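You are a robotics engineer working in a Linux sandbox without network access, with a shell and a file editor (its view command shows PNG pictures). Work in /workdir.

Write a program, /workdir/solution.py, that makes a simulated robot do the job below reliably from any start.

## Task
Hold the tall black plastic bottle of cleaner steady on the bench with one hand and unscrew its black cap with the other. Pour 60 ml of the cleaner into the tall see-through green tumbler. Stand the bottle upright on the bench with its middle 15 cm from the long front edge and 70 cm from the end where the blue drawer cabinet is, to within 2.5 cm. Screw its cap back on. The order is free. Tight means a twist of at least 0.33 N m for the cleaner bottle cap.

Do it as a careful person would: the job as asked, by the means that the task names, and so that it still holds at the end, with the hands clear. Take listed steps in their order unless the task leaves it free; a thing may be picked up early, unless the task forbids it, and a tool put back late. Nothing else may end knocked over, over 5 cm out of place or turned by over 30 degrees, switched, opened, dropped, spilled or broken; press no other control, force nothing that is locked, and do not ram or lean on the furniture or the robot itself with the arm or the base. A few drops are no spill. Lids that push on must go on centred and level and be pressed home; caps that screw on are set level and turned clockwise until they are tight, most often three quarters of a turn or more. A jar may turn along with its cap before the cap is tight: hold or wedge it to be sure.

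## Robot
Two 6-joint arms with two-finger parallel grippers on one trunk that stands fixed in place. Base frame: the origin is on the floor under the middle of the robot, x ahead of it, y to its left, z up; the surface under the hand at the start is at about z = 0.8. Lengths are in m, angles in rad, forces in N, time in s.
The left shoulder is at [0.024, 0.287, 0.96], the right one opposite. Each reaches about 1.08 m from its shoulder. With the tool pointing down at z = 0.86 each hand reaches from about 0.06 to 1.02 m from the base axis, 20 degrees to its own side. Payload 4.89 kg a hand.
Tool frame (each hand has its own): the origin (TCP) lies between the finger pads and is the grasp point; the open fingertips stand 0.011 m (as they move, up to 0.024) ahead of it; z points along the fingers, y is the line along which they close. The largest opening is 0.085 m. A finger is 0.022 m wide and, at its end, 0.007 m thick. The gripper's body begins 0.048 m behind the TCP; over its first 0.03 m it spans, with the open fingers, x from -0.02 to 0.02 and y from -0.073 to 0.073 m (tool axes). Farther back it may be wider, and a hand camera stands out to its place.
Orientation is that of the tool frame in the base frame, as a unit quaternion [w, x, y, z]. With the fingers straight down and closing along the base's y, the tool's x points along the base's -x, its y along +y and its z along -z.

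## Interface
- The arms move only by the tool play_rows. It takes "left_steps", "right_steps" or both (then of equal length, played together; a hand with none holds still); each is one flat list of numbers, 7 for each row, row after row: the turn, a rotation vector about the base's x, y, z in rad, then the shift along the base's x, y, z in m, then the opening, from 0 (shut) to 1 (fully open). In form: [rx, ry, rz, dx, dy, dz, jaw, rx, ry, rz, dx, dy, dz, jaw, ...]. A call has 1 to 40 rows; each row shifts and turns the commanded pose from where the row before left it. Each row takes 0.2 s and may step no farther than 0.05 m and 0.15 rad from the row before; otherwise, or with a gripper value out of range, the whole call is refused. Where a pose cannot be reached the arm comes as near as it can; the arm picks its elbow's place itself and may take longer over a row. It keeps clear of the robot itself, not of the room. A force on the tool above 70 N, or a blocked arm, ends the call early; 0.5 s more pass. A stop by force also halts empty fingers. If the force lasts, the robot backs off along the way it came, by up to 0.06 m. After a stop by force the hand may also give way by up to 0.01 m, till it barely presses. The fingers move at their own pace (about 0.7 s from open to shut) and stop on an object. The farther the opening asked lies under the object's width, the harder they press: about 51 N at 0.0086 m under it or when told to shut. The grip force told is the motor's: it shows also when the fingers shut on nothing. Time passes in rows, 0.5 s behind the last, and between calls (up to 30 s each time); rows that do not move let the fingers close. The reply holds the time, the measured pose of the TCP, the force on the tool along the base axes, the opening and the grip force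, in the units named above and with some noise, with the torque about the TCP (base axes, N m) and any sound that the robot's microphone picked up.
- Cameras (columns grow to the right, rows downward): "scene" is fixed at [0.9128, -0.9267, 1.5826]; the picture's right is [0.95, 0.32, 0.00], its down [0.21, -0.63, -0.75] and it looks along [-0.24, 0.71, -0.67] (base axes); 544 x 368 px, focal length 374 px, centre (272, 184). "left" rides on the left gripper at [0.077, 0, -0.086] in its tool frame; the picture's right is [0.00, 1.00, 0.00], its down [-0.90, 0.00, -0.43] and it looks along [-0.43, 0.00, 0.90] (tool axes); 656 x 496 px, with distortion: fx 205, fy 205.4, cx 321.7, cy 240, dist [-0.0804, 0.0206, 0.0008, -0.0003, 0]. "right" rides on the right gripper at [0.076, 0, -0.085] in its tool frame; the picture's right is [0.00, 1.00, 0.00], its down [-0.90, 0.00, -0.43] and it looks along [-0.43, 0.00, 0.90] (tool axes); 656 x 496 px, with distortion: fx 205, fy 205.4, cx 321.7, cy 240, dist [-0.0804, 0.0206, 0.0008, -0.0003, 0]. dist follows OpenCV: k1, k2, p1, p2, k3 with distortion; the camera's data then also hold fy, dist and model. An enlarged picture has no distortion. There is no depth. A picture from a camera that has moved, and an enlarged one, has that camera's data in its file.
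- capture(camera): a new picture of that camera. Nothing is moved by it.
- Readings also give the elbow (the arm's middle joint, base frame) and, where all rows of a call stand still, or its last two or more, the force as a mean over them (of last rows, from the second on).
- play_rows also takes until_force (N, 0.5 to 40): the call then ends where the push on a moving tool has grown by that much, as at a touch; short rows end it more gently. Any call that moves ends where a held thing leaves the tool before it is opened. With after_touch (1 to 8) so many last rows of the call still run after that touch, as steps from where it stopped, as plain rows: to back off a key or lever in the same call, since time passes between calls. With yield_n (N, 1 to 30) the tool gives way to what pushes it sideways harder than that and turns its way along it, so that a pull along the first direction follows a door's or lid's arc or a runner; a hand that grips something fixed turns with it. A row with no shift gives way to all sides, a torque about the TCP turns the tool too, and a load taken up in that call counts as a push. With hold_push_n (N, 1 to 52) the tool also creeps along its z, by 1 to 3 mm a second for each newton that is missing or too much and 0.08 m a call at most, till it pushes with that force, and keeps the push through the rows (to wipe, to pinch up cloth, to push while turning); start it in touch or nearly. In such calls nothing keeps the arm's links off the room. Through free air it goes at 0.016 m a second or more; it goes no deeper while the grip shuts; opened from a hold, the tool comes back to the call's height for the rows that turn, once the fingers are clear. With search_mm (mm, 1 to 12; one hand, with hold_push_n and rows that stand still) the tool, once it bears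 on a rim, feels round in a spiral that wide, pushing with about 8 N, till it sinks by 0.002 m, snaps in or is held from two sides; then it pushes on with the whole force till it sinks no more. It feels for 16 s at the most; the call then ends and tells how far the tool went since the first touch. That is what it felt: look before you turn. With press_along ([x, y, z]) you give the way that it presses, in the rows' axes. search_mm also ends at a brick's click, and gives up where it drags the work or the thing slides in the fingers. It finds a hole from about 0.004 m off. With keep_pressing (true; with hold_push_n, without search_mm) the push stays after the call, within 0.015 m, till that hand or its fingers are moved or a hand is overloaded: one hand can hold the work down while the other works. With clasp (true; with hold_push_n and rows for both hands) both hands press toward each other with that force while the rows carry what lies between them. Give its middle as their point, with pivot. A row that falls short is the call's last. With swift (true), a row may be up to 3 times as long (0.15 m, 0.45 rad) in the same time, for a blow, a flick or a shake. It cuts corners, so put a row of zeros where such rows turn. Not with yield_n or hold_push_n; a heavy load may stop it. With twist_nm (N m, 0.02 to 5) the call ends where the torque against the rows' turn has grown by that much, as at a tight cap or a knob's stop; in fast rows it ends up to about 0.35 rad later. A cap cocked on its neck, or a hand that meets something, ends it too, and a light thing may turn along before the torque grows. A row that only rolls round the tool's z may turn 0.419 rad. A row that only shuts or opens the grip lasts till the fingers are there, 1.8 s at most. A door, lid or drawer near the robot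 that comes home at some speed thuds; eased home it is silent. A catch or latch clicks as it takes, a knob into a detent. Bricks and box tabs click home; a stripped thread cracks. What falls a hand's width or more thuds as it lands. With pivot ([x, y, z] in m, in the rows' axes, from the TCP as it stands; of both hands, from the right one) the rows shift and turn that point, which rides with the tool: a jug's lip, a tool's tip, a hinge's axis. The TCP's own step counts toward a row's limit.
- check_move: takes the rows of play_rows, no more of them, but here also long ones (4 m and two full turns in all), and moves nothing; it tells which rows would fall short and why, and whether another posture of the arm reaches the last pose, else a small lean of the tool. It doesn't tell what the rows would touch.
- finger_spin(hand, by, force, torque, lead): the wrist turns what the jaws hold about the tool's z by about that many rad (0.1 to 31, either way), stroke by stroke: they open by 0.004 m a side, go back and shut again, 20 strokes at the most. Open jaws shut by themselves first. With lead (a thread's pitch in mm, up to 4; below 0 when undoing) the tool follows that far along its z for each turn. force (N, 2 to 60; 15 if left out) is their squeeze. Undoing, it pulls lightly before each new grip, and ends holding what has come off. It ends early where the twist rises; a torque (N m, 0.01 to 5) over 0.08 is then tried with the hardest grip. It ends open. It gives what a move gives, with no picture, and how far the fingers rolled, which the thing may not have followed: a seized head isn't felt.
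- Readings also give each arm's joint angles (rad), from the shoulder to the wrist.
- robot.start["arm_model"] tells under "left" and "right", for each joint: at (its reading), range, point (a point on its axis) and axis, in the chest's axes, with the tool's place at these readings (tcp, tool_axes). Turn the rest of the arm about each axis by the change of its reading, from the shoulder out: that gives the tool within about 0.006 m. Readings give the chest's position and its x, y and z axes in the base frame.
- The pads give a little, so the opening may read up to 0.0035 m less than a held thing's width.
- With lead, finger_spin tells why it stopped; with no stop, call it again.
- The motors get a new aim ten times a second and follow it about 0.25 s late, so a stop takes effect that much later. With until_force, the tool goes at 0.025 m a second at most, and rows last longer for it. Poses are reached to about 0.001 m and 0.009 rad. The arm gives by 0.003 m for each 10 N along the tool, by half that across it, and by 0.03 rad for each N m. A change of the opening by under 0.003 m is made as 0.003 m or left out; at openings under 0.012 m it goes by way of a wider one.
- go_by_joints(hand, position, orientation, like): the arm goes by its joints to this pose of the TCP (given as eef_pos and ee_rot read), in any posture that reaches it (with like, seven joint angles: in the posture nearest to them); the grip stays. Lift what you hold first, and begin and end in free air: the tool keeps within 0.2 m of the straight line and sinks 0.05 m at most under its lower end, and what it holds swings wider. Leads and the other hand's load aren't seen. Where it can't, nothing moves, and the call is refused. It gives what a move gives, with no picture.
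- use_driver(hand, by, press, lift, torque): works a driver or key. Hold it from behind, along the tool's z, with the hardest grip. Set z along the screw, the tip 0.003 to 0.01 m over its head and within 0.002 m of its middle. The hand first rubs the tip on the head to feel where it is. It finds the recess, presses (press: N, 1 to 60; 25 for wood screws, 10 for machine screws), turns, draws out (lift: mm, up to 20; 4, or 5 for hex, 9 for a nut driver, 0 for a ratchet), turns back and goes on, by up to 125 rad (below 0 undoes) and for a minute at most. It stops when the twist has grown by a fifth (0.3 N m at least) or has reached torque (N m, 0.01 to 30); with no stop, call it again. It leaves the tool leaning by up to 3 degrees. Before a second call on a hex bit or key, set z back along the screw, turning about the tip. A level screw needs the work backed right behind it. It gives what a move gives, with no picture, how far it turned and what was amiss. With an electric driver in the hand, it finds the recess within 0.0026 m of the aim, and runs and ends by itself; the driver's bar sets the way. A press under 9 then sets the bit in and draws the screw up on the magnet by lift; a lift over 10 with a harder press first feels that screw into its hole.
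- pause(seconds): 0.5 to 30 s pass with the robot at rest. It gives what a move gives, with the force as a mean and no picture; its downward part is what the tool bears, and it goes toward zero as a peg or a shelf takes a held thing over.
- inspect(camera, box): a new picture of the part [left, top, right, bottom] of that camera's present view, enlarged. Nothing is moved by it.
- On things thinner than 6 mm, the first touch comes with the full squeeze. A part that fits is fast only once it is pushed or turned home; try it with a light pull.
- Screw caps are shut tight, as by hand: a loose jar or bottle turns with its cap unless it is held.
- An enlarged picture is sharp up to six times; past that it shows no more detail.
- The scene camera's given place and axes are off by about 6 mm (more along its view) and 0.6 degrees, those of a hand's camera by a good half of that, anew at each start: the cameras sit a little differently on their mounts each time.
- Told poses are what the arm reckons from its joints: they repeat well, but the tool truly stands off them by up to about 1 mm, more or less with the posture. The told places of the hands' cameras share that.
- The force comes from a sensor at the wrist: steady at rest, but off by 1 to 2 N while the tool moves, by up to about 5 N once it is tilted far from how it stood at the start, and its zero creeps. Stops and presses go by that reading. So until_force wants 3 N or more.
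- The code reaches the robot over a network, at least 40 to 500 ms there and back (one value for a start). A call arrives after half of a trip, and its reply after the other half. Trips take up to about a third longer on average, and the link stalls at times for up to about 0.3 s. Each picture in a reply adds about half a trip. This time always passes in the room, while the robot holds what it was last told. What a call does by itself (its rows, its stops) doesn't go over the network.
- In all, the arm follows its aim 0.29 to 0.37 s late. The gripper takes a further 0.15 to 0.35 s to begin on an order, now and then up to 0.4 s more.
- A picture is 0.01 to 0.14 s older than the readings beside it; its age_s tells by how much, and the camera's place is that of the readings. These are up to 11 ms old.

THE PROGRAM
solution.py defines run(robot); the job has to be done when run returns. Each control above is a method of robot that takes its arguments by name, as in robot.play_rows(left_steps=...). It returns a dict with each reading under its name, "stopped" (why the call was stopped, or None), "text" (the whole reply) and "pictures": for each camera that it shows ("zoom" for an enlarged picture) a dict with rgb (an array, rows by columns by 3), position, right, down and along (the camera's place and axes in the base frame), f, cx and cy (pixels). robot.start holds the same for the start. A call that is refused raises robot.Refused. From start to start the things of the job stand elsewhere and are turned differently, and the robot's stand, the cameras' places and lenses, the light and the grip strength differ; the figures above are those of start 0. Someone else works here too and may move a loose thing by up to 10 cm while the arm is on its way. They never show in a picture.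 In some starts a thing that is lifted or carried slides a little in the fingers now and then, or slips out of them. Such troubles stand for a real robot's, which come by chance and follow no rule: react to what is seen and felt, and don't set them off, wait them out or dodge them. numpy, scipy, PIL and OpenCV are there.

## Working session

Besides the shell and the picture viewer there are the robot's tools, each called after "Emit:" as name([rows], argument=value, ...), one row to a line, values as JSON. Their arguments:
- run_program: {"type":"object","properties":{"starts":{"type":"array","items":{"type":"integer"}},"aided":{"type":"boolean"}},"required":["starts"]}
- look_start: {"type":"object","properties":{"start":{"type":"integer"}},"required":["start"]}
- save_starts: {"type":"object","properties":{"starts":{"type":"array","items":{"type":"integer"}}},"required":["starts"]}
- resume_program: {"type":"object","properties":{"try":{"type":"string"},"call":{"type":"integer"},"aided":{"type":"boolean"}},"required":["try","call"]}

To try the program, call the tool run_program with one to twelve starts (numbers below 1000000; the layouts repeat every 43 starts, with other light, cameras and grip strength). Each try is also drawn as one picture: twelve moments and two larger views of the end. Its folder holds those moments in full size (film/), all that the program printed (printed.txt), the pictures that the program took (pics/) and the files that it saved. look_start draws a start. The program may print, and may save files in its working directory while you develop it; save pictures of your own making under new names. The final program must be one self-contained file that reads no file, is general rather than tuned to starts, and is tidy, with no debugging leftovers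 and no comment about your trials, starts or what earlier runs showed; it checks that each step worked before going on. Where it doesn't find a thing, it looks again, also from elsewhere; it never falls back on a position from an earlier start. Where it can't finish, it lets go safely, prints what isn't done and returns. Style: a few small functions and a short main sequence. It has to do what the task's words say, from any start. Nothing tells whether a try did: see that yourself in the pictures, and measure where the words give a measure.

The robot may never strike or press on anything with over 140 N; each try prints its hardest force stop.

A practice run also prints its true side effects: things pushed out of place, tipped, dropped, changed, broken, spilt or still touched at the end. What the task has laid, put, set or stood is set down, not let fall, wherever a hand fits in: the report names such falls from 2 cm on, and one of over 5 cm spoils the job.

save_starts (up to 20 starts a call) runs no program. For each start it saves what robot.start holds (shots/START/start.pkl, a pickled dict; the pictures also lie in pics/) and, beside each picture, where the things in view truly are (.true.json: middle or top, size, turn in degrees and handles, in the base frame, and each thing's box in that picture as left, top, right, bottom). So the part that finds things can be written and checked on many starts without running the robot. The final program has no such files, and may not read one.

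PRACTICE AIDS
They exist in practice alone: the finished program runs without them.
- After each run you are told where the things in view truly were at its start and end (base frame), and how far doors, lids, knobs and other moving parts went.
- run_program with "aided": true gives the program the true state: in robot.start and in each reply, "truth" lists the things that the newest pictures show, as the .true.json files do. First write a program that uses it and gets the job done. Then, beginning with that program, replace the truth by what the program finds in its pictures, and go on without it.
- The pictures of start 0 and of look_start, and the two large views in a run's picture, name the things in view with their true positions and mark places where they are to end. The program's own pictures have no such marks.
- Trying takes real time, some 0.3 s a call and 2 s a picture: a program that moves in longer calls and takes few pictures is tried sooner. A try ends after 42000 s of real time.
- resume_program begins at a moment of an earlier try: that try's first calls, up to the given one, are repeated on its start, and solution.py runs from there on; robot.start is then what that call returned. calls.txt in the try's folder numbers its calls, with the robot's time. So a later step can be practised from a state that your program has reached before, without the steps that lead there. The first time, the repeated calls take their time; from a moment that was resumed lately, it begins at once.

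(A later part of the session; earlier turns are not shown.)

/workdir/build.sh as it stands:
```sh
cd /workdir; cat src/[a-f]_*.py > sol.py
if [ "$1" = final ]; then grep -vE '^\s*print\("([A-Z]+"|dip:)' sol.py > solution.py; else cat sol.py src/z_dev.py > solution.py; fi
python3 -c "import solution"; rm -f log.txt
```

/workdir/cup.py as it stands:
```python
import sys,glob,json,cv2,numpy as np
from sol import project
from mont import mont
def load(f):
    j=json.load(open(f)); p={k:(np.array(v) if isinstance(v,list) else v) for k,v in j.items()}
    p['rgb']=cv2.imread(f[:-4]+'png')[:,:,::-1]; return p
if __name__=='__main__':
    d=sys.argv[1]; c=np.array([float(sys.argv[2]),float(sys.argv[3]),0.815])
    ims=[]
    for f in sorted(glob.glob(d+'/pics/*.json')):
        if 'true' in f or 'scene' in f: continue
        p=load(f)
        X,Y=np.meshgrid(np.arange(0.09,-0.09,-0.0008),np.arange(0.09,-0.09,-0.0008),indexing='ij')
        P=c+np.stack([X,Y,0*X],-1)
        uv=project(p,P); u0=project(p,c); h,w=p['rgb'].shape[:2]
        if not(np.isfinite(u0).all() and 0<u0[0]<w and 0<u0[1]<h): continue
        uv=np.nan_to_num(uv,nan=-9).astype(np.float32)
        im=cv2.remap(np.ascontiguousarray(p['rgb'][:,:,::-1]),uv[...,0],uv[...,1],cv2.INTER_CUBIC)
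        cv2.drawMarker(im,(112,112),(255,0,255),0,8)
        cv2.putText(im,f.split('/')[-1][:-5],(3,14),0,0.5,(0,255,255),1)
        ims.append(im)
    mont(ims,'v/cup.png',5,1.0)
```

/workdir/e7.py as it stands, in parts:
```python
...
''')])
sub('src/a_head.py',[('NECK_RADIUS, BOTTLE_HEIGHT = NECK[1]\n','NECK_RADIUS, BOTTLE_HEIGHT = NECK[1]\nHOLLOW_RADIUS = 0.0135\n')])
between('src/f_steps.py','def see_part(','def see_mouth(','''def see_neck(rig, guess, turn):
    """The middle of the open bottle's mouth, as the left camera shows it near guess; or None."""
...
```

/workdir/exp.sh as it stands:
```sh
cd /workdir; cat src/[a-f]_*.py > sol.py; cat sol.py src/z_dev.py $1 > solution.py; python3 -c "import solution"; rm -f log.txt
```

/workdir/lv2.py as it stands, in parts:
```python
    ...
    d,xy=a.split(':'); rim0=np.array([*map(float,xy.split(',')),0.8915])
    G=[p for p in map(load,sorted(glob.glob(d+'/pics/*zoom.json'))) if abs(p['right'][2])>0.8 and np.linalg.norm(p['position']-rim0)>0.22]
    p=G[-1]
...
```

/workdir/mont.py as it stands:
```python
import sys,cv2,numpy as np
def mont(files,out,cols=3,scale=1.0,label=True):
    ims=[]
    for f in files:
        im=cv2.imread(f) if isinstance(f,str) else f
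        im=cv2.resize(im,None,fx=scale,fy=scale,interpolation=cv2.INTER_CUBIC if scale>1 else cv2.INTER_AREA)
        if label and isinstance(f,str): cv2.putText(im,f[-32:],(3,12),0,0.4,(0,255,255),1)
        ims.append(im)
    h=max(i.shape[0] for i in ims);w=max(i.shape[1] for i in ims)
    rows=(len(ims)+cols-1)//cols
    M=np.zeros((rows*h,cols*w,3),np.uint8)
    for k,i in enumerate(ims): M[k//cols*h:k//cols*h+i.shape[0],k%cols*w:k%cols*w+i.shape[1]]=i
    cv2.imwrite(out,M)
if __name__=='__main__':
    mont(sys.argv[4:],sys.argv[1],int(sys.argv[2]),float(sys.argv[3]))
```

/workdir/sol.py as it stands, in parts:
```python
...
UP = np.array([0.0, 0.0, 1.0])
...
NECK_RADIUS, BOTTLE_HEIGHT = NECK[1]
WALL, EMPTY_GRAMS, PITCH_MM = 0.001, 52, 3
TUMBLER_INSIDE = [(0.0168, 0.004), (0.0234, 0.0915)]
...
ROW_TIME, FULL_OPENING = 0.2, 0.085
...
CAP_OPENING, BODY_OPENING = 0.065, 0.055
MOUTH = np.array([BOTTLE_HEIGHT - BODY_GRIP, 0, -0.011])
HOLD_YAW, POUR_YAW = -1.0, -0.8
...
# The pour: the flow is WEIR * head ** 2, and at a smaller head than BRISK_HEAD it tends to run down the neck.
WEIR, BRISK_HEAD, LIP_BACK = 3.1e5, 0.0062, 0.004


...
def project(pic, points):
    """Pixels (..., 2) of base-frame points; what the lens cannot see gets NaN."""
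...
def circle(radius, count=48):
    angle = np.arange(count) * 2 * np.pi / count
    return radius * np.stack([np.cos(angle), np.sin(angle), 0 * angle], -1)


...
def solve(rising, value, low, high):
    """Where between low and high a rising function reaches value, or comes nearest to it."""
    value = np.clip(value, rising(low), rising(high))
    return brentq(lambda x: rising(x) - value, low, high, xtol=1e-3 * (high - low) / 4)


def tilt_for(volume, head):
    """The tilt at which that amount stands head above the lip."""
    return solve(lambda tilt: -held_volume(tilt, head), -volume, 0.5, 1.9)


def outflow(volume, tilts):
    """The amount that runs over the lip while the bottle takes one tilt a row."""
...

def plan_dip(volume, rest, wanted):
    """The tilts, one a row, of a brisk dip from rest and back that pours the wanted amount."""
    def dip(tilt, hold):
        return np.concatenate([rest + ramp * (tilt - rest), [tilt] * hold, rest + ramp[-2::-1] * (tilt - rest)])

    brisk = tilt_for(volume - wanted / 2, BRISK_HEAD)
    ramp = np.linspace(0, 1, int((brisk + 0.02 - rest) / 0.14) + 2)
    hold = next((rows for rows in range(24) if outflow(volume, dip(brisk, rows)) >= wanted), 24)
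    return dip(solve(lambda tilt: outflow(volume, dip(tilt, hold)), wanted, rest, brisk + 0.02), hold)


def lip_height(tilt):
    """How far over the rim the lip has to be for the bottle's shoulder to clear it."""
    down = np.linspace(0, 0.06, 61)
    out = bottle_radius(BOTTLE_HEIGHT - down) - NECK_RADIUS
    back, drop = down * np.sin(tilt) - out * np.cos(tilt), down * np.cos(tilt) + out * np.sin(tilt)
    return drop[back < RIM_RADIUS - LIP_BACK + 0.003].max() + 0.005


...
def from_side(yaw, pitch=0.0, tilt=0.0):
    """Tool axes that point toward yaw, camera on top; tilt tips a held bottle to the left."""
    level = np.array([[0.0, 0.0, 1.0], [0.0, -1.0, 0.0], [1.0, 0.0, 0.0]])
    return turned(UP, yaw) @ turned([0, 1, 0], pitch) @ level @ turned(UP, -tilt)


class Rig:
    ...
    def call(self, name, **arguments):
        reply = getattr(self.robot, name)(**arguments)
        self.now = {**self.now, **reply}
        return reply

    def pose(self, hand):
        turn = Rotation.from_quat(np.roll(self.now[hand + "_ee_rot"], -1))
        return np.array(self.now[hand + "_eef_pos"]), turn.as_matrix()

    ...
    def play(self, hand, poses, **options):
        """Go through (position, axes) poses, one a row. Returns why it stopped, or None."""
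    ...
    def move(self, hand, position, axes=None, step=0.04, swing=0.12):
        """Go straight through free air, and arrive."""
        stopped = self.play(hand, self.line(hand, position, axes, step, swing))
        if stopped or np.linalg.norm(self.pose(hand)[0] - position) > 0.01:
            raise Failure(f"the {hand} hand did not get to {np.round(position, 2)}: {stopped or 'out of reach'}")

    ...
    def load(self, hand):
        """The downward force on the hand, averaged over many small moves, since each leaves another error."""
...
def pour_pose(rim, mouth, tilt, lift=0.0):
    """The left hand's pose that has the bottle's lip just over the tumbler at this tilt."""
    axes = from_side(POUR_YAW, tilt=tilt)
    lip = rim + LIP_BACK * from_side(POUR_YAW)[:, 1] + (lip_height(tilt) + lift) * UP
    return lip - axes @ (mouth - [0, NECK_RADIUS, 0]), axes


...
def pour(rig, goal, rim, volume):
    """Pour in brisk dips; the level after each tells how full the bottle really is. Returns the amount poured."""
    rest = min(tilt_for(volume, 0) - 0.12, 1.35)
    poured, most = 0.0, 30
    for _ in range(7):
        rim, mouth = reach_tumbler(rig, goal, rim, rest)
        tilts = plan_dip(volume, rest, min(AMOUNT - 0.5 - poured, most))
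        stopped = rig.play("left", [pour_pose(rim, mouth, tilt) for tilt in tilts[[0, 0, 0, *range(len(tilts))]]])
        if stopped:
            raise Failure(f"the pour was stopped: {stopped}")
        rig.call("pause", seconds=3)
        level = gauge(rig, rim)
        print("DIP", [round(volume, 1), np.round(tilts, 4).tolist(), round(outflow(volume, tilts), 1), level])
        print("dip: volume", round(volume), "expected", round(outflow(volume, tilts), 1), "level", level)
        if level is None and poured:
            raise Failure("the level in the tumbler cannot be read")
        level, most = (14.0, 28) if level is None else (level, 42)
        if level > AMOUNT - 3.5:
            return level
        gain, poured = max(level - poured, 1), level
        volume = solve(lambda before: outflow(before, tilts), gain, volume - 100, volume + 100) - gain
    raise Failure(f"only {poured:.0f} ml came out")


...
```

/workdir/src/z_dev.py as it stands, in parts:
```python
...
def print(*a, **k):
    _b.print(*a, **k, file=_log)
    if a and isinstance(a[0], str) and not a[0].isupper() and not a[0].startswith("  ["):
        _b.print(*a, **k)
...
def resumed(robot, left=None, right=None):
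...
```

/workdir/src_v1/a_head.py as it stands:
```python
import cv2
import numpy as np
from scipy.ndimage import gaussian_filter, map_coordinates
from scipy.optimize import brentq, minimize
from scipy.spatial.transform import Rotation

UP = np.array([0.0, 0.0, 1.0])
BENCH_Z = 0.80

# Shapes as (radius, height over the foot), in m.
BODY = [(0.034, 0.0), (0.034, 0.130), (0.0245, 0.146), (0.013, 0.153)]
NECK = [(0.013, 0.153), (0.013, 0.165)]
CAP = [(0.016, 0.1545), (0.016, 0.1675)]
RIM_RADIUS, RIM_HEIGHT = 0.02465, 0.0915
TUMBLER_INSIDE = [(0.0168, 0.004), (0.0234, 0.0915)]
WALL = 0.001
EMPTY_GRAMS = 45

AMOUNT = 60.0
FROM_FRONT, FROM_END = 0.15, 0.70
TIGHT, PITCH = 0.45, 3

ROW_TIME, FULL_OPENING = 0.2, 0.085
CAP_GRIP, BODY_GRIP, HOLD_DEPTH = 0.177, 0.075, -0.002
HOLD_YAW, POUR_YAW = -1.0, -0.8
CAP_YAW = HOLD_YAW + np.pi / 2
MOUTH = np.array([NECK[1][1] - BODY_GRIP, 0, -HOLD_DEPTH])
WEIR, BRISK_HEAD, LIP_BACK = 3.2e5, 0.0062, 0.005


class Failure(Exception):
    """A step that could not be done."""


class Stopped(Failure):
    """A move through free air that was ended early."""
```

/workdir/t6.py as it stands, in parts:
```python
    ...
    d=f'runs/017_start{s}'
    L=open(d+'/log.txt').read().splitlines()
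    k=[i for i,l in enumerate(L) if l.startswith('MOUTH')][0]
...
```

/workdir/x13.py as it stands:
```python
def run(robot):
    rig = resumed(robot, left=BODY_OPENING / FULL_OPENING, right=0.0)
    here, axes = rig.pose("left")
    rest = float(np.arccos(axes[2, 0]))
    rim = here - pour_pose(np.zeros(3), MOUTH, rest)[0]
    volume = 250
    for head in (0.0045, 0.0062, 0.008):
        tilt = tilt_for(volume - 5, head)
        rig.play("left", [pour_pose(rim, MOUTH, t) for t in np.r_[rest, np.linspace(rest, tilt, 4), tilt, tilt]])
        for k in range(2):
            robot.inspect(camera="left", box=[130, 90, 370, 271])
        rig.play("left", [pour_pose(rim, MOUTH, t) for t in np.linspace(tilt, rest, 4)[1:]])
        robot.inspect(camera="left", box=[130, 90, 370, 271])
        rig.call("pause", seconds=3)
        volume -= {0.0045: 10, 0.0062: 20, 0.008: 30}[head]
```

Emit:
resume_program(try="037_start140", call=100)

```text
start 140: the program ran to its end; ended at 192 s after 21 calls; force stops 0; side effects: cleaner bottle tipped; cleaner bottle is still touched; cleaner bottle/cap is still touched; picture: runs/043_start140/film.png
truly, at the start (base frame, m): cleaner bottle middle [0.499, -0.01, 0.882], turned -166.0 degrees; rinse tumbler middle [0.847, 0.119, 0.846], turned -90.0 degrees; front bench strip top [0.43, -0.05, 0.8], turned -90.0 degrees; cleaner bottle cap middle [0.499, -0.01, 0.962], turned -166.0 degrees; air valve middle [0.686, 0.069, 0.806], turned 51.0 degrees; needle case middle [0.734, 0.145, 0.808], turned 69.0 degrees; airbrush handle middle [0.657, 0.024, 0.806], turned -6.0 degrees; green paint jar cap middle [0.847, 0.186, 0.872], turned -15.0 degrees
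truly, at the end (base frame, m): cleaner bottle middle [0.783, 0.058, 0.915], turned 170.0 degrees; rinse tumbler middle [0.847, 0.119, 0.846], turned -90.0 degrees; front bench strip top [0.43, -0.05, 0.8], turned -90.0 degrees; cleaner bottle cap middle [0.432, -0.327, 0.991], turned -167.0 degrees; cup lid middle [0.858, 0.026, 0.827], turned -90.0 degrees; airbrush needle middle [0.77, 0.019, 0.801], turned 4.0 degrees; airbrush trigger middle [0.758, 0.082, 0.807], turned -90.0 degrees; green mixing cup middle [0.851, 0.074, 0.815], turned -90.0 degrees; lidded cup middle [0.858, 0.026, 0.813], turned -90.0 degrees; case cap middle [0.801, 0.119, 0.808], turned 69.0 degrees; spring guide middle [0.706, 0.053, 0.805], turned 9.0 degrees; airbrush body middle [0.706, 0.003, 0.808], turned 101.0 degrees; paper towel middle [0.725, -0.031, 0.803], its own corners [[0.6, 0.106, 0.8], [0.597, -0.148, 0.8], [0.849, -0.177, 0.8], [0.844, 0.09, 0.833]], 100% lying open; small plastic cup middle [0.717, -0.052, 0.816], turned -90.0 degrees; needle case middle [0.734, 0.145, 0.808], turned 69.0 degrees; putty jar cap middle [0.913, 0.085, 0.832], turned -90.0 degrees
```

```bash
cd /workdir; P=runs/043_start140/pics; python3 mont.py v/a.png 3 0.7 $(ls $P/*zoom.png | tail -9)
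```

```text
(no output)
```

View /workdir/v/a.png

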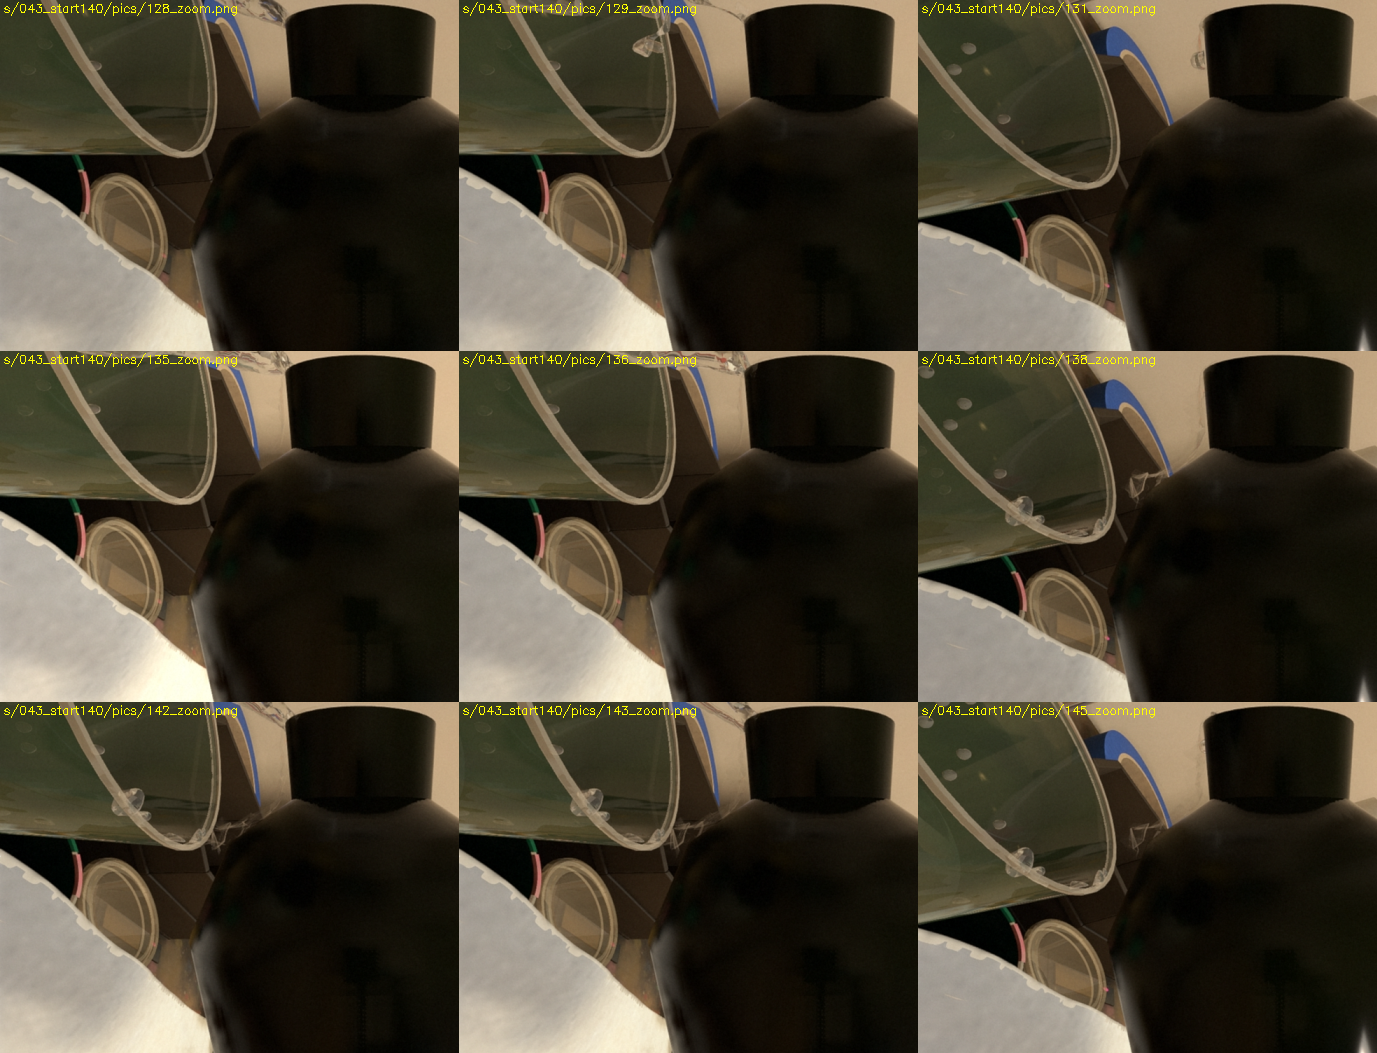

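```bash
cd /workdir; sed -i 's/\[130, 90, 370, 271\]/[130, 5, 350, 171]/g' x13.py; sh exp.sh x13.py
```

```text
(no output)
```

Emit:
resume_program(try="037_start140", call=100)

```text
start 140: the program ran to its end; ended at 192 s after 21 calls; force stops 0; side effects: cleaner bottle tipped; cleaner bottle is still touched; cleaner bottle/cap is still touched; picture: runs/044_start140/film.png
truly, at the start (base frame, m): cleaner bottle middle [0.499, -0.01, 0.882], turned -166.0 degrees; rinse tumbler middle [0.847, 0.119, 0.846], turned -90.0 degrees; front bench strip top [0.43, -0.05, 0.8], turned -90.0 degrees; cleaner bottle cap middle [0.499, -0.01, 0.962], turned -166.0 degrees; air valve middle [0.686, 0.069, 0.806], turned 51.0 degrees; needle case middle [0.734, 0.145, 0.808], turned 69.0 degrees; airbrush handle middle [0.657, 0.024, 0.806], turned -6.0 degrees; green paint jar cap middle [0.847, 0.186, 0.872], turned -15.0 degrees
truly, at the end (base frame, m): cleaner bottle middle [0.783, 0.058, 0.915], turned 169.0 degrees; rinse tumbler middle [0.847, 0.119, 0.846], turned -90.0 degrees; front bench strip top [0.43, -0.05, 0.8], turned -90.0 degrees; cleaner bottle cap middle [0.432, -0.327, 0.991], turned -167.0 degrees; cup lid middle [0.858, 0.026, 0.827], turned -90.0 degrees; airbrush needle middle [0.77, 0.019, 0.801], turned 4.0 degrees; airbrush trigger middle [0.758, 0.082, 0.807], turned -90.0 degrees; green mixing cup middle [0.851, 0.074, 0.815], turned -90.0 degrees; lidded cup middle [0.858, 0.026, 0.813], turned -90.0 degrees; case cap middle [0.801, 0.119, 0.808], turned 69.0 degrees; spring guide middle [0.706, 0.053, 0.805], turned 9.0 degrees; airbrush body middle [0.706, 0.003, 0.808], turned 101.0 degrees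; paper towel middle [0.725, -0.031, 0.803], its own corners [[0.6, 0.106, 0.8], [0.597, -0.148, 0.8], [0.849, -0.177, 0.8], [0.844, 0.09, 0.833]], 100% lying open; small plastic cup middle [0.717, -0.052, 0.816], turned -90.0 degrees; needle case middle [0.734, 0.145, 0.808], turned 69.0 degrees; putty jar cap middle [0.913, 0.085, 0.832], turned -90.0 degrees
```

```bash
cd /workdir; cat > side.py <<'E'
"""side.py run rimx rimy n : last n zooms rectified into the pour plane, 5 mm ticks"""
import sys,glob
from sol import *
from cup import load
from mont import mont
d=sys.argv[1]; rim=np.array([float(sys.argv[2]),float(sys.argv[3]),0.8915]); fw=-from_side(POUR_YAW)[:,1]
ims=[]
for f in sorted(glob.glob(d+'/pics/*zoom.json'))[-int(sys.argv[4]):]:
    p=load(f); res=0.00016
    U,Z=np.meshgrid(np.arange(-0.036,0.034,res),np.arange(0.036,-0.022,-res))
    uv=np.nan_to_num(project(p,rim+U[...,None]*fw+Z[...,None]*UP),nan=-9).astype(np.float32)
    im=cv2.remap(np.ascontiguousarray(p['rgb'][:,:,::-1]),uv[...,0],uv[...,1],cv2.INTER_CUBIC)
    im=(255*(im/255.)**0.65).astype(np.uint8)
    for k in range(-25,26,5): cv2.circle(im,(int((k/1000+0.036)/res),int(0.036/res)),1+(k==0),(0,255,255),-1)
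    cv2.putText(im,f.split('/')[-1][:3],(3,14),0,0.5,(0,255,255),1)
    ims.append(im)
mont(ims,'v/a.png',3,1.0)
E
python3 side.py runs/044_start140 0.8448 0.119 9
```

```text
(no output)
```

View /workdir/v/a.png

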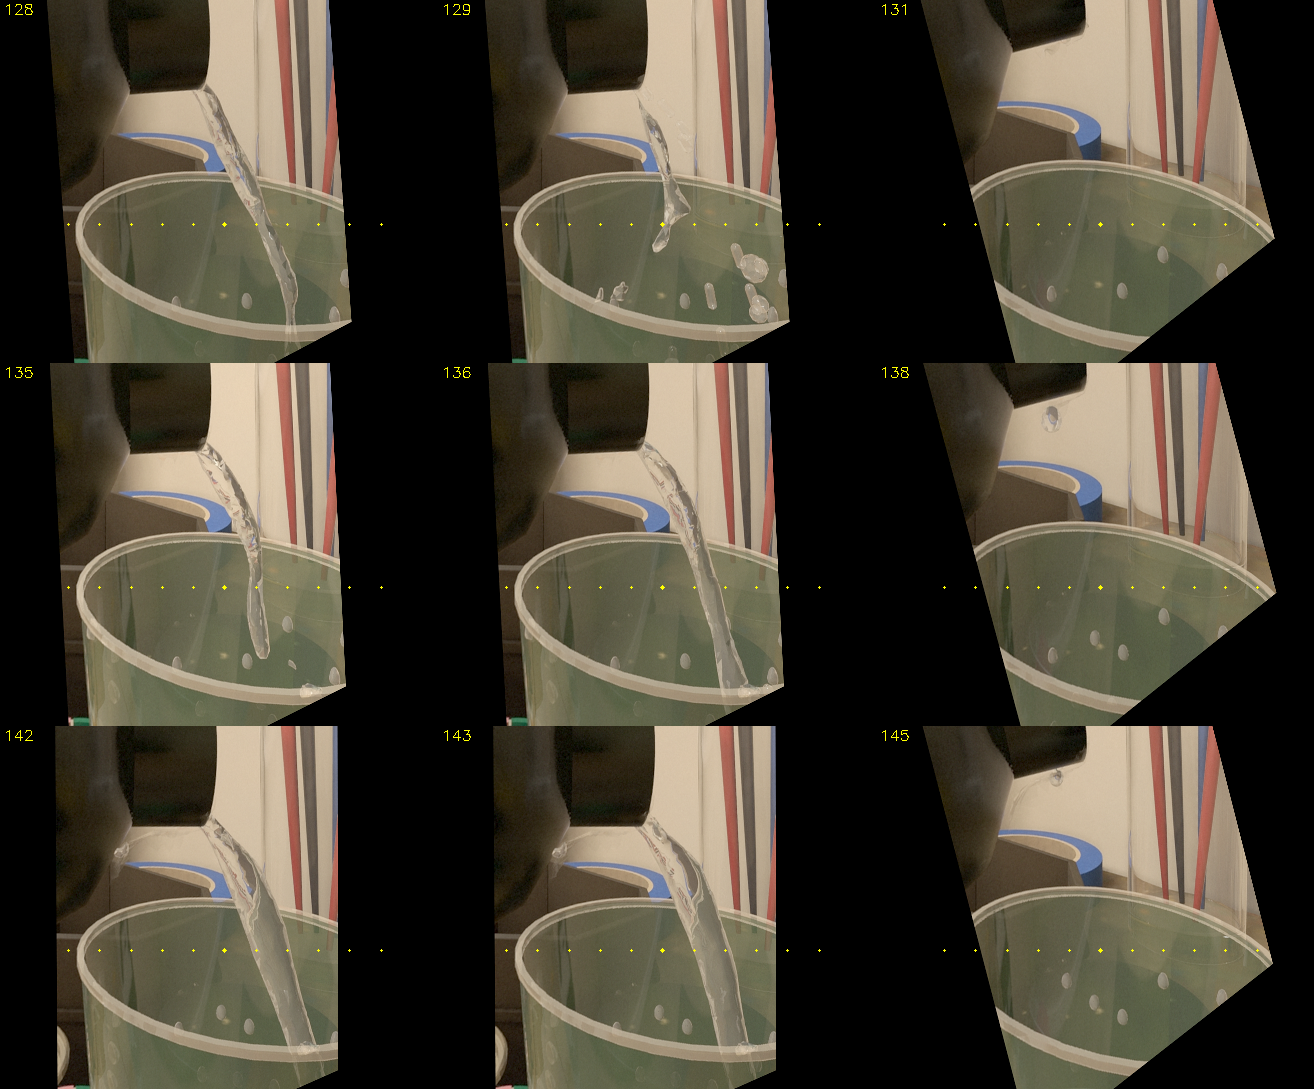

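```bash
cd /workdir; cat > x14.py <<'E'
LIP_BACK = -0.001
def run(robot):
    global LIP_BACK
    rig = resumed(robot, left=BODY_OPENING / FULL_OPENING, right=0.0)
    here, axes = rig.pose("left")
    rest = float(np.arccos(axes[2, 0]))
    want, LIP_BACK = LIP_BACK, 0.004
    rim = here - pour_pose(np.zeros(3), MOUTH, rest)[0]
    LIP_BACK = want
    rig.move("left", *pour_pose(rim, MOUTH, rest), step=0.003)
    volume = 250
    for k in range(3):
        tilts = plan_dip(volume, rest, 25)
        up = list(tilts[:np.argmax(tilts) + 1])
        _b.print(up)
        rig.play("left", [pour_pose(rim, MOUTH, t) for t in [rest] * 2 + up])
        for k in range(4):
            robot.inspect(camera="left", box=[100, 0, 365, 200])
        rig.play("left", [pour_pose(rim, MOUTH, t) for t in up[-2::-1]])
        rig.call("pause", seconds=3)
        volume -= 17
E
sh exp.sh x14.py; sed -i "s/mont(ims,'v\/a.png',3,1.0)/mont(ims,'v\/a.png',4,0.75)/" side.py
```

```text
(no output)
```

Emit:
resume_program(try="037_start140", call=100)

```text
start 140: the program ran to its end; ended at 192 s after 25 calls; force stops 0; side effects: cleaner bottle tipped; cleaner bottle is still touched; cleaner bottle/cap is still touched; picture: runs/045_start140/film.png
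truly, at the start (base frame, m): cleaner bottle middle [0.499, -0.01, 0.882], turned -166.0 degrees; rinse tumbler middle [0.847, 0.119, 0.846], turned -90.0 degrees; front bench strip top [0.43, -0.05, 0.8], turned -90.0 degrees; cleaner bottle cap middle [0.499, -0.01, 0.962], turned -166.0 degrees; air valve middle [0.686, 0.069, 0.806], turned 51.0 degrees; needle case middle [0.734, 0.145, 0.808], turned 69.0 degrees; airbrush handle middle [0.657, 0.024, 0.806], turned -6.0 degrees; green paint jar cap middle [0.847, 0.186, 0.872], turned -15.0 degrees
truly, at the end (base frame, m): cleaner bottle middle [0.786, 0.061, 0.92], turned 170.0 degrees; rinse tumbler middle [0.847, 0.119, 0.846], turned -90.0 degrees; front bench strip top [0.43, -0.05, 0.8], turned -90.0 degrees; cleaner bottle cap middle [0.432, -0.327, 0.991], turned -167.0 degrees; cup lid middle [0.858, 0.026, 0.827], turned -90.0 degrees; airbrush needle middle [0.769, 0.019, 0.801], turned 4.0 degrees; airbrush trigger middle [0.758, 0.082, 0.807], turned -90.0 degrees; green mixing cup middle [0.851, 0.074, 0.815], turned -90.0 degrees; lidded cup middle [0.858, 0.026, 0.814], turned -90.0 degrees; case cap middle [0.801, 0.119, 0.808], turned 69.0 degrees; spring guide middle [0.706, 0.053, 0.805], turned 9.0 degrees; airbrush body middle [0.706, 0.003, 0.808], turned 101.0 degrees; teal paint bottle cap middle [0.889, 0.161, 0.897], turned -90.0 degrees; putty jar cap middle [0.913, 0.085, 0.832], turned -90.0 degrees; paper towel middle [0.725, -0.031, 0.802], its own corners [[0.6, 0.106, 0.8], [0.597, -0.148, 0.8], [0.849, -0.177, 0.8], [0.843, 0.09, 0.833]], 100% lying open; green paint jar cap middle [0.847, 0.186, 0.872], turned -15.0 degrees
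[np.float64(1.3114617675587799), np.float64(1.4151696073501903), np.float64(1.518877447141601)]
[np.float64(1.3114617675587799), np.float64(1.425005312770094), np.float64(1.538548857981408)]
[np.float64(1.3114617675587799), np.float64(1.434888387840945), np.float64(1.5583150081231105)]
```

```bash
cd /workdir; python3 side.py runs/045_start140 0.8448 0.119 12; tail -25 runs/045_start140/calls.txt | tr '\n' ';'
```

```text
101 169.7 s pause;102 169.8 s capture;103 169.9 s capture;104 171.2 s play_rows;105 173.0 s play_rows;106 173.1 s inspect;107 173.2 s inspect;108 173.4 s inspect;109 173.5 s inspect;110 174.7 s play_rows;111 178.3 s pause;112 180.0 s play_rows;113 180.1 s inspect;114 180.3 s inspect;115 180.4 s inspect;116 180.6 s inspect;117 181.7 s play_rows;118 185.3 s pause;119 187.0 s play_rows;120 187.1 s inspect;121 187.3 s inspect;122 187.4 s inspect;123 187.6 s inspect;124 188.7 s play_rows;125 192.3 s pause;
```

View /workdir/v/a.png

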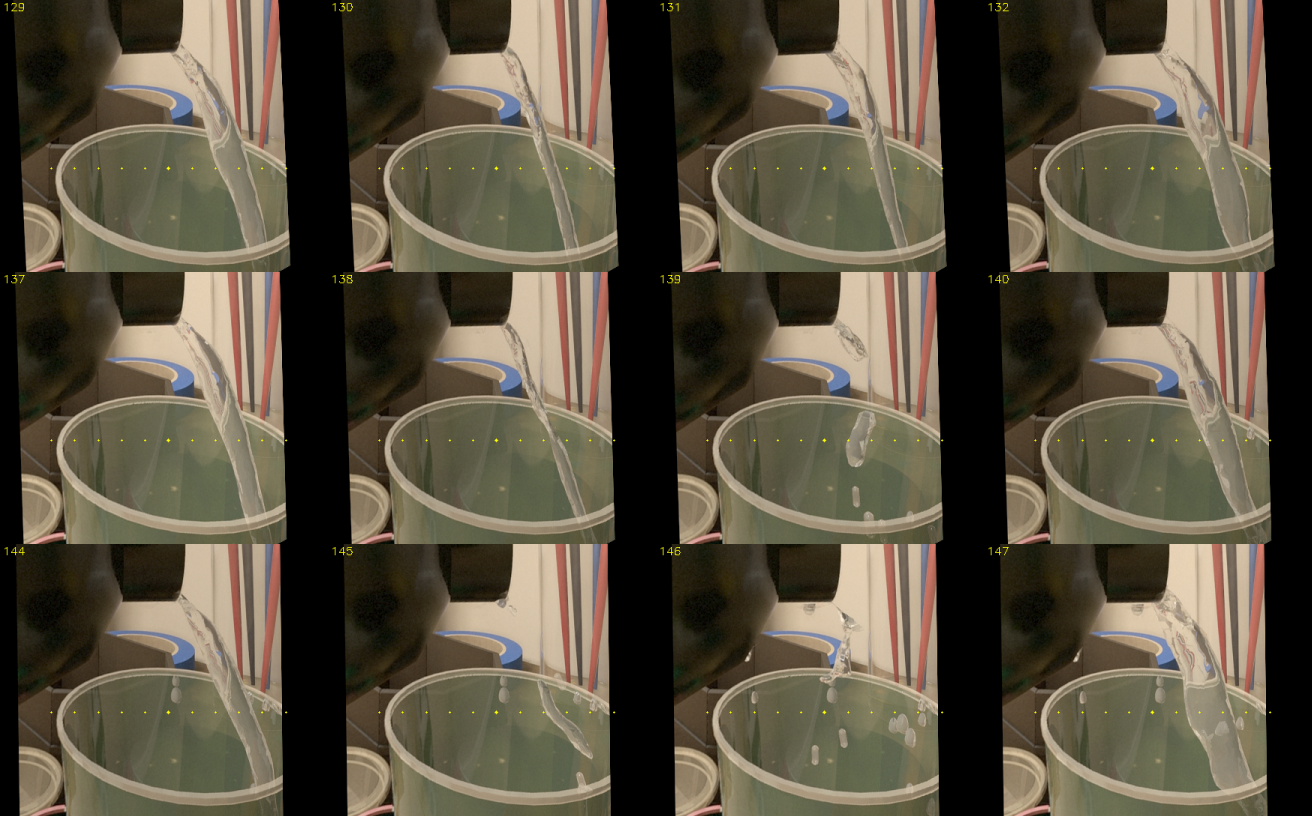

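```bash
cd /workdir; cat > x15.py <<'E'
WANT = 0.002
def run(robot):
    global LIP_BACK
    rig = resumed(robot, left=BODY_OPENING / FULL_OPENING, right=0.0)
    here, axes = rig.pose("left")
    rest = float(np.arccos(axes[2, 0]))
    rim = here - pour_pose(np.zeros(3), MOUTH, rest)[0]
    LIP_BACK = WANT
    rig.move("left", *pour_pose(rim, MOUTH, rest), step=0.003)
    rig.call("pause", seconds=3)
    volume = 250
    for shape in ([1, 1, 1], [1, 2, 2, 1], [1, 1, 1]):
        top = tilt_for(volume - 8, BRISK_HEAD)
        up = list(rest + (top - rest) * np.cumsum([0] + shape) / sum(shape))
        rig.play("left", [pour_pose(rim, MOUTH, t) for t in [rest] * 2 + up])
        for k in range(6):
            robot.inspect(camera="left", box=[100, 0, 365, 200])
        rig.play("left", [pour_pose(rim, MOUTH, t) for t in up[-2::-1]])
        rig.call("pause", seconds=3)
        volume -= 21
E
sh exp.sh x15.py; sed -i "s/mont(ims,'v\/a.png',4,0.75)/mont(ims,'v\/a.png',6,0.55)/" side.py
```

```text
(no output)
```

Emit:
resume_program(try="037_start140", call=100)

```text
start 140: the program ran to its end; ended at 198 s after 32 calls; force stops 0; side effects: cleaner bottle tipped; cleaner bottle is still touched; cleaner bottle/cap is still touched; picture: runs/046_start140/film.png
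truly, at the start (base frame, m): cleaner bottle middle [0.499, -0.01, 0.882], turned -166.0 degrees; rinse tumbler middle [0.847, 0.119, 0.846], turned -90.0 degrees; front bench strip top [0.43, -0.05, 0.8], turned -90.0 degrees; cleaner bottle cap middle [0.499, -0.01, 0.962], turned -166.0 degrees; air valve middle [0.686, 0.069, 0.806], turned 51.0 degrees; needle case middle [0.734, 0.145, 0.808], turned 69.0 degrees; airbrush handle middle [0.657, 0.024, 0.806], turned -6.0 degrees; green paint jar cap middle [0.847, 0.186, 0.872], turned -15.0 degrees
truly, at the end (base frame, m): cleaner bottle middle [0.784, 0.059, 0.917], turned 170.0 degrees; rinse tumbler middle [0.847, 0.119, 0.846], turned -90.0 degrees; front bench strip top [0.43, -0.05, 0.8], turned -90.0 degrees; cleaner bottle cap middle [0.432, -0.327, 0.991], turned -167.0 degrees; cup lid middle [0.858, 0.026, 0.827], turned -90.0 degrees; airbrush needle middle [0.77, 0.019, 0.801], turned 4.0 degrees; airbrush trigger middle [0.758, 0.082, 0.807], turned -90.0 degrees; green mixing cup middle [0.851, 0.074, 0.815], turned -90.0 degrees; lidded cup middle [0.858, 0.026, 0.813], turned -90.0 degrees; case cap middle [0.801, 0.119, 0.808], turned 69.0 degrees; spring guide middle [0.706, 0.053, 0.805], turned 9.0 degrees; airbrush body middle [0.706, 0.003, 0.808], turned 101.0 degrees; paper towel middle [0.725, -0.031, 0.803], its own corners [[0.6, 0.106, 0.8], [0.597, -0.148, 0.8], [0.849, -0.177, 0.8], [0.844, 0.09, 0.833]], 100% lying open; putty jar cap middle [0.913, 0.085, 0.832], turned -90.0 degrees; teal paint bottle cap middle [0.889, 0.161, 0.897], turned -90.0 degrees; needle case middle [0.734, 0.145, 0.808], turned 69.0 degrees
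```

```bash
cd /workdir; python3 side.py $(ls -d runs/*_start140 | tail -1) 0.8448 0.119 18
```

```text
(no output)
```

View /workdir/v/a.png

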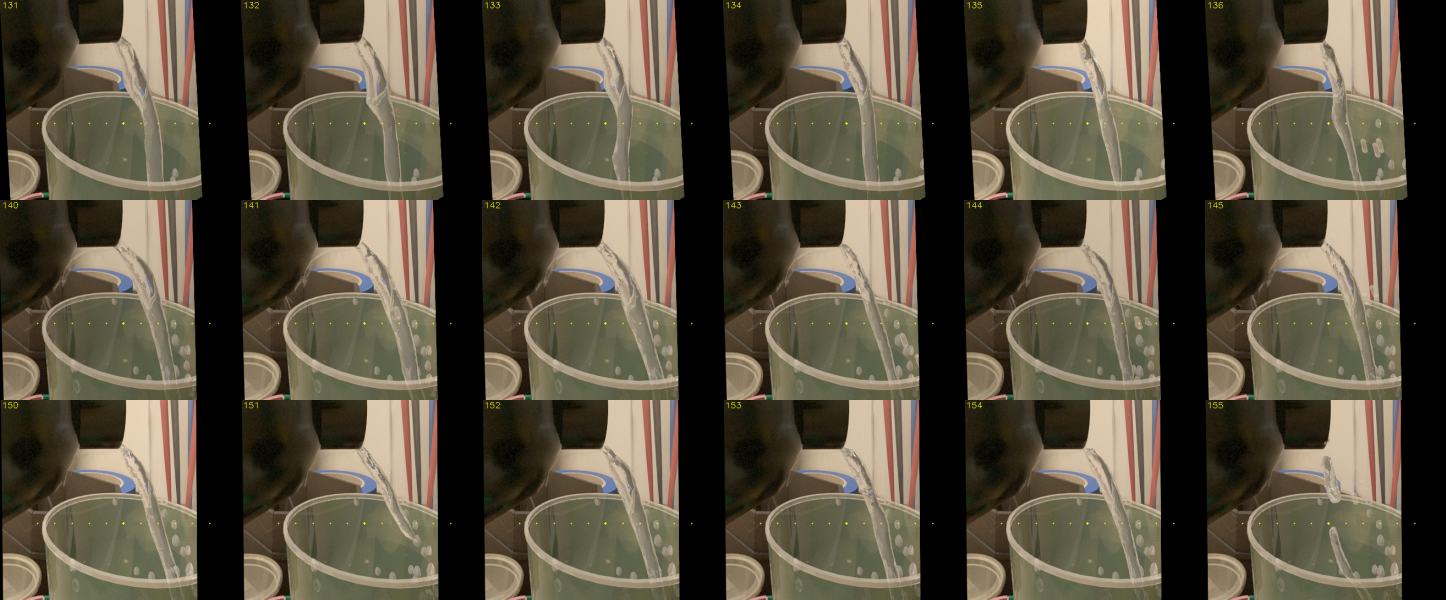

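```bash
cd /workdir; cp -r src src_v4b; grep -h '^DIP' runs/036_*/log.txt | wc -l; python3 - <<'E'
import glob,re,ast,numpy as np
import importlib.util
from sol import *
for d in sorted(glob.glob('runs/036_*')+glob.glob('runs/029_*')):
    D=[ast.literal_eval(re.sub(r'np.float64\((.*?)\)',r'\1',l[4:])) for l in open(d+'/log.txt') if l.startswith('DIP')]
    if not D: continue
    def sim(v0):
        v=v0;out=[]
        for _,t,_,lv in D:
            v-=outflow(v,np.array(t)); out.append(v0-v)
        return out
    v0=solve(lambda v:sim(v)[-1],D[-1][3],120,380)
    print(d[5:],'weighed',round(D[0][0]),'fit',round(v0),'err',round(D[0][0]-v0),'levels',[x[3] and round(x[3]) for x in D],'model',np.round(sim(v0)))
E
```

```text
28
029_start26 weighed 184 fit 191 err -7 levels [35, 56, 63] model [35. 59. 63.]
029_start27 weighed 233 fit 236 err -4 levels [33, 56, 62] model [33. 59. 62.]
029_start28 weighed 239 fit 235 err 4 levels [28, 59] model [27. 59.]
029_start29 weighed 204 fit 210 err -6 levels [33, 60] model [34. 60.]
029_start30 weighed 232 fit 255 err -23 levels [45, 60] model [46. 60.]
029_start31 weighed 243 fit 226 err 17 levels [21, 57] model [20. 57.]
029_start33 weighed 176 fit 179 err -2 levels [32, 59] model [31. 59.]
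029_start34 weighed 211 fit 191 err 20 levels [None, 48, 59] model [18. 48. 59.]
029_start35 weighed 211 fit 210 err 1 levels [31, 57] model [29. 57.]
029_start36 weighed 195 fit 189 err 6 levels [27, 55, 63] model [26. 58. 63.]
029_start37 weighed 202 fit 201 err 1 levels [31, 57] model [29. 57.]
036_start38 weighed 265 fit 254 err 11 levels [None, 56, 59] model [23. 56. 59.]
036_start39 weighed 200 fit 176 err 24 levels [None, 43, 61] model [16. 45. 61.]
036_start40 weighed 244 fit 243 err 2 levels [29, 59] model [29. 59.]
036_start41 weighed 220 fit 200 err 20 levels [None, 49, 58] model [18. 48. 58.]
036_start42 weighed 249 fit 243 err 5 levels [27, 59] model [27. 59.]
036_start44 weighed 237 fit 243 err -5 levels [35, 58] model [34. 58.]
036_start45 weighed 233 fit 229 err 4 levels [27, 61] model [28. 61.]
036_start61 weighed 255 fit 245 err 10 levels [23, 60] model [23. 60.]
036_start67 weighed 177 fit 177 err 0 levels [30, 60] model [30. 60.]
036_start71 weighed 289 fit 247 err 41 levels [None, 31, 62] model [ 8. 31. 62.]
036_start74 weighed 238 fit 244 err -6 levels [33, 60] model [34. 60.]
036_start75 weighed 214 fit 211 err 3 levels [29, 59] model [28. 59.]
```

```bash
cd /workdir; python3 - <<'E'
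import re
p='src/d_flow.py'; s=open(p).read()
a=s.index('def plan_dip'); b=s.index('def lip_height')
s=s[:a]+'''def plan_dip(volume, rest, wanted):
    """The tilts, one a row, of a dip from rest and back that pours the wanted amount in an even stream."""
    def dip(extra, hold):
        rows = np.cumsum([0, ramp, hold, ramp])
        return np.interp(range(rows[-1] + 1), rows, [rest, first + extra, last + extra, rest])

    first, last = tilt_for(volume, BRISK_HEAD), tilt_for(volume - wanted, BRISK_HEAD)
    ramp = max(round(SLOSH_TIME / ROW_TIME), int((last + 0.02 - rest) / 0.14) + 1)
    hold = next((rows for rows in range(1, 24) if outflow(volume, dip(0, rows)) >= wanted), 24)
    return dip(solve(lambda extra: outflow(volume, dip(extra, hold)), wanted, -0.08, 0.02), hold)


'''+s[b:]
open(p,'w').write(s)
p='src/a_head.py'; s=open(p).read()
s=s.replace('''WEIR, BRISK_HEAD, LIP_BACK = 3.1e5, 0.0062, 0.004
''','''# Tipping over one period of the liquid's slosh keeps the stream even. The lip is held just short of the rim's middle.
WEIR, BRISK_HEAD, SLOSH_TIME, LIP_BACK = 3.1e5, 0.0065, 0.6, 0.001
''').replace('0.001, 52, 3','0.001, 57, 3')
open(p,'w').write(s)
p='src/f_steps.py'; s=open(p).read()
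s=s.replace('poured, most = 0.0, 30','poured, most = 0.0, 32')
open(p,'w').write(s)
E
sh build.sh; python3 - <<'E'
from sol import *
np.set_printoptions(precision=3,linewidth=200)
for v,w in ((250,32),(180,32),(215,28),(150,28),(190,4),(190,10),(60,30),(400,32)):
    rest=min(tilt_for(max(v,180),0)-0.12,1.35); t=plan_dip(v,rest,w); print(v,w,round(outflow(v,t),1),round(np.abs(np.diff(t)).max(),3),t)
print([round(lip_height(t),4) for t in (1.2,1.35,1.5,1.6)])
E
```

```text
250 32 32.0 0.076 [1.317 1.381 1.444 1.508 1.511 1.514 1.517 1.52  1.523 1.526 1.529 1.532 1.535 1.539 1.542 1.545 1.469 1.393 1.317]
180 32 32.0 0.093 [1.35  1.43  1.509 1.589 1.592 1.596 1.599 1.602 1.605 1.608 1.612 1.615 1.618 1.621 1.624 1.628 1.535 1.443 1.35 ]
215 28 28.0 0.077 [1.35  1.416 1.483 1.549 1.553 1.556 1.559 1.563 1.566 1.569 1.572 1.576 1.579 1.582 1.505 1.427 1.35 ]
150 28 28.0 0.103 [1.35  1.441 1.532 1.624 1.627 1.63  1.633 1.636 1.64  1.643 1.646 1.649 1.652 1.656 1.659 1.556 1.453 1.35 ]
190 4 4.0 0.077 [1.35  1.425 1.501 1.576 1.581 1.504 1.427 1.35 ]
190 10 10.0 0.078 [1.35  1.424 1.498 1.572 1.575 1.578 1.581 1.584 1.506 1.428 1.35 ]
60 30 30.0 0.126 [1.35  1.451 1.551 1.652 1.753 1.763 1.773 1.783 1.794 1.804 1.814 1.824 1.834 1.845 1.855 1.729 1.602 1.476 1.35 ]
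400 32 32.0 0.089 [1.098 1.17  1.242 1.314 1.318 1.322 1.327 1.331 1.335 1.34  1.344 1.348 1.353 1.357 1.361 1.366 1.277 1.187 1.098]
[np.float64(0.0386), np.float64(0.0306), np.float64(0.0238), np.float64(0.0206)]
```

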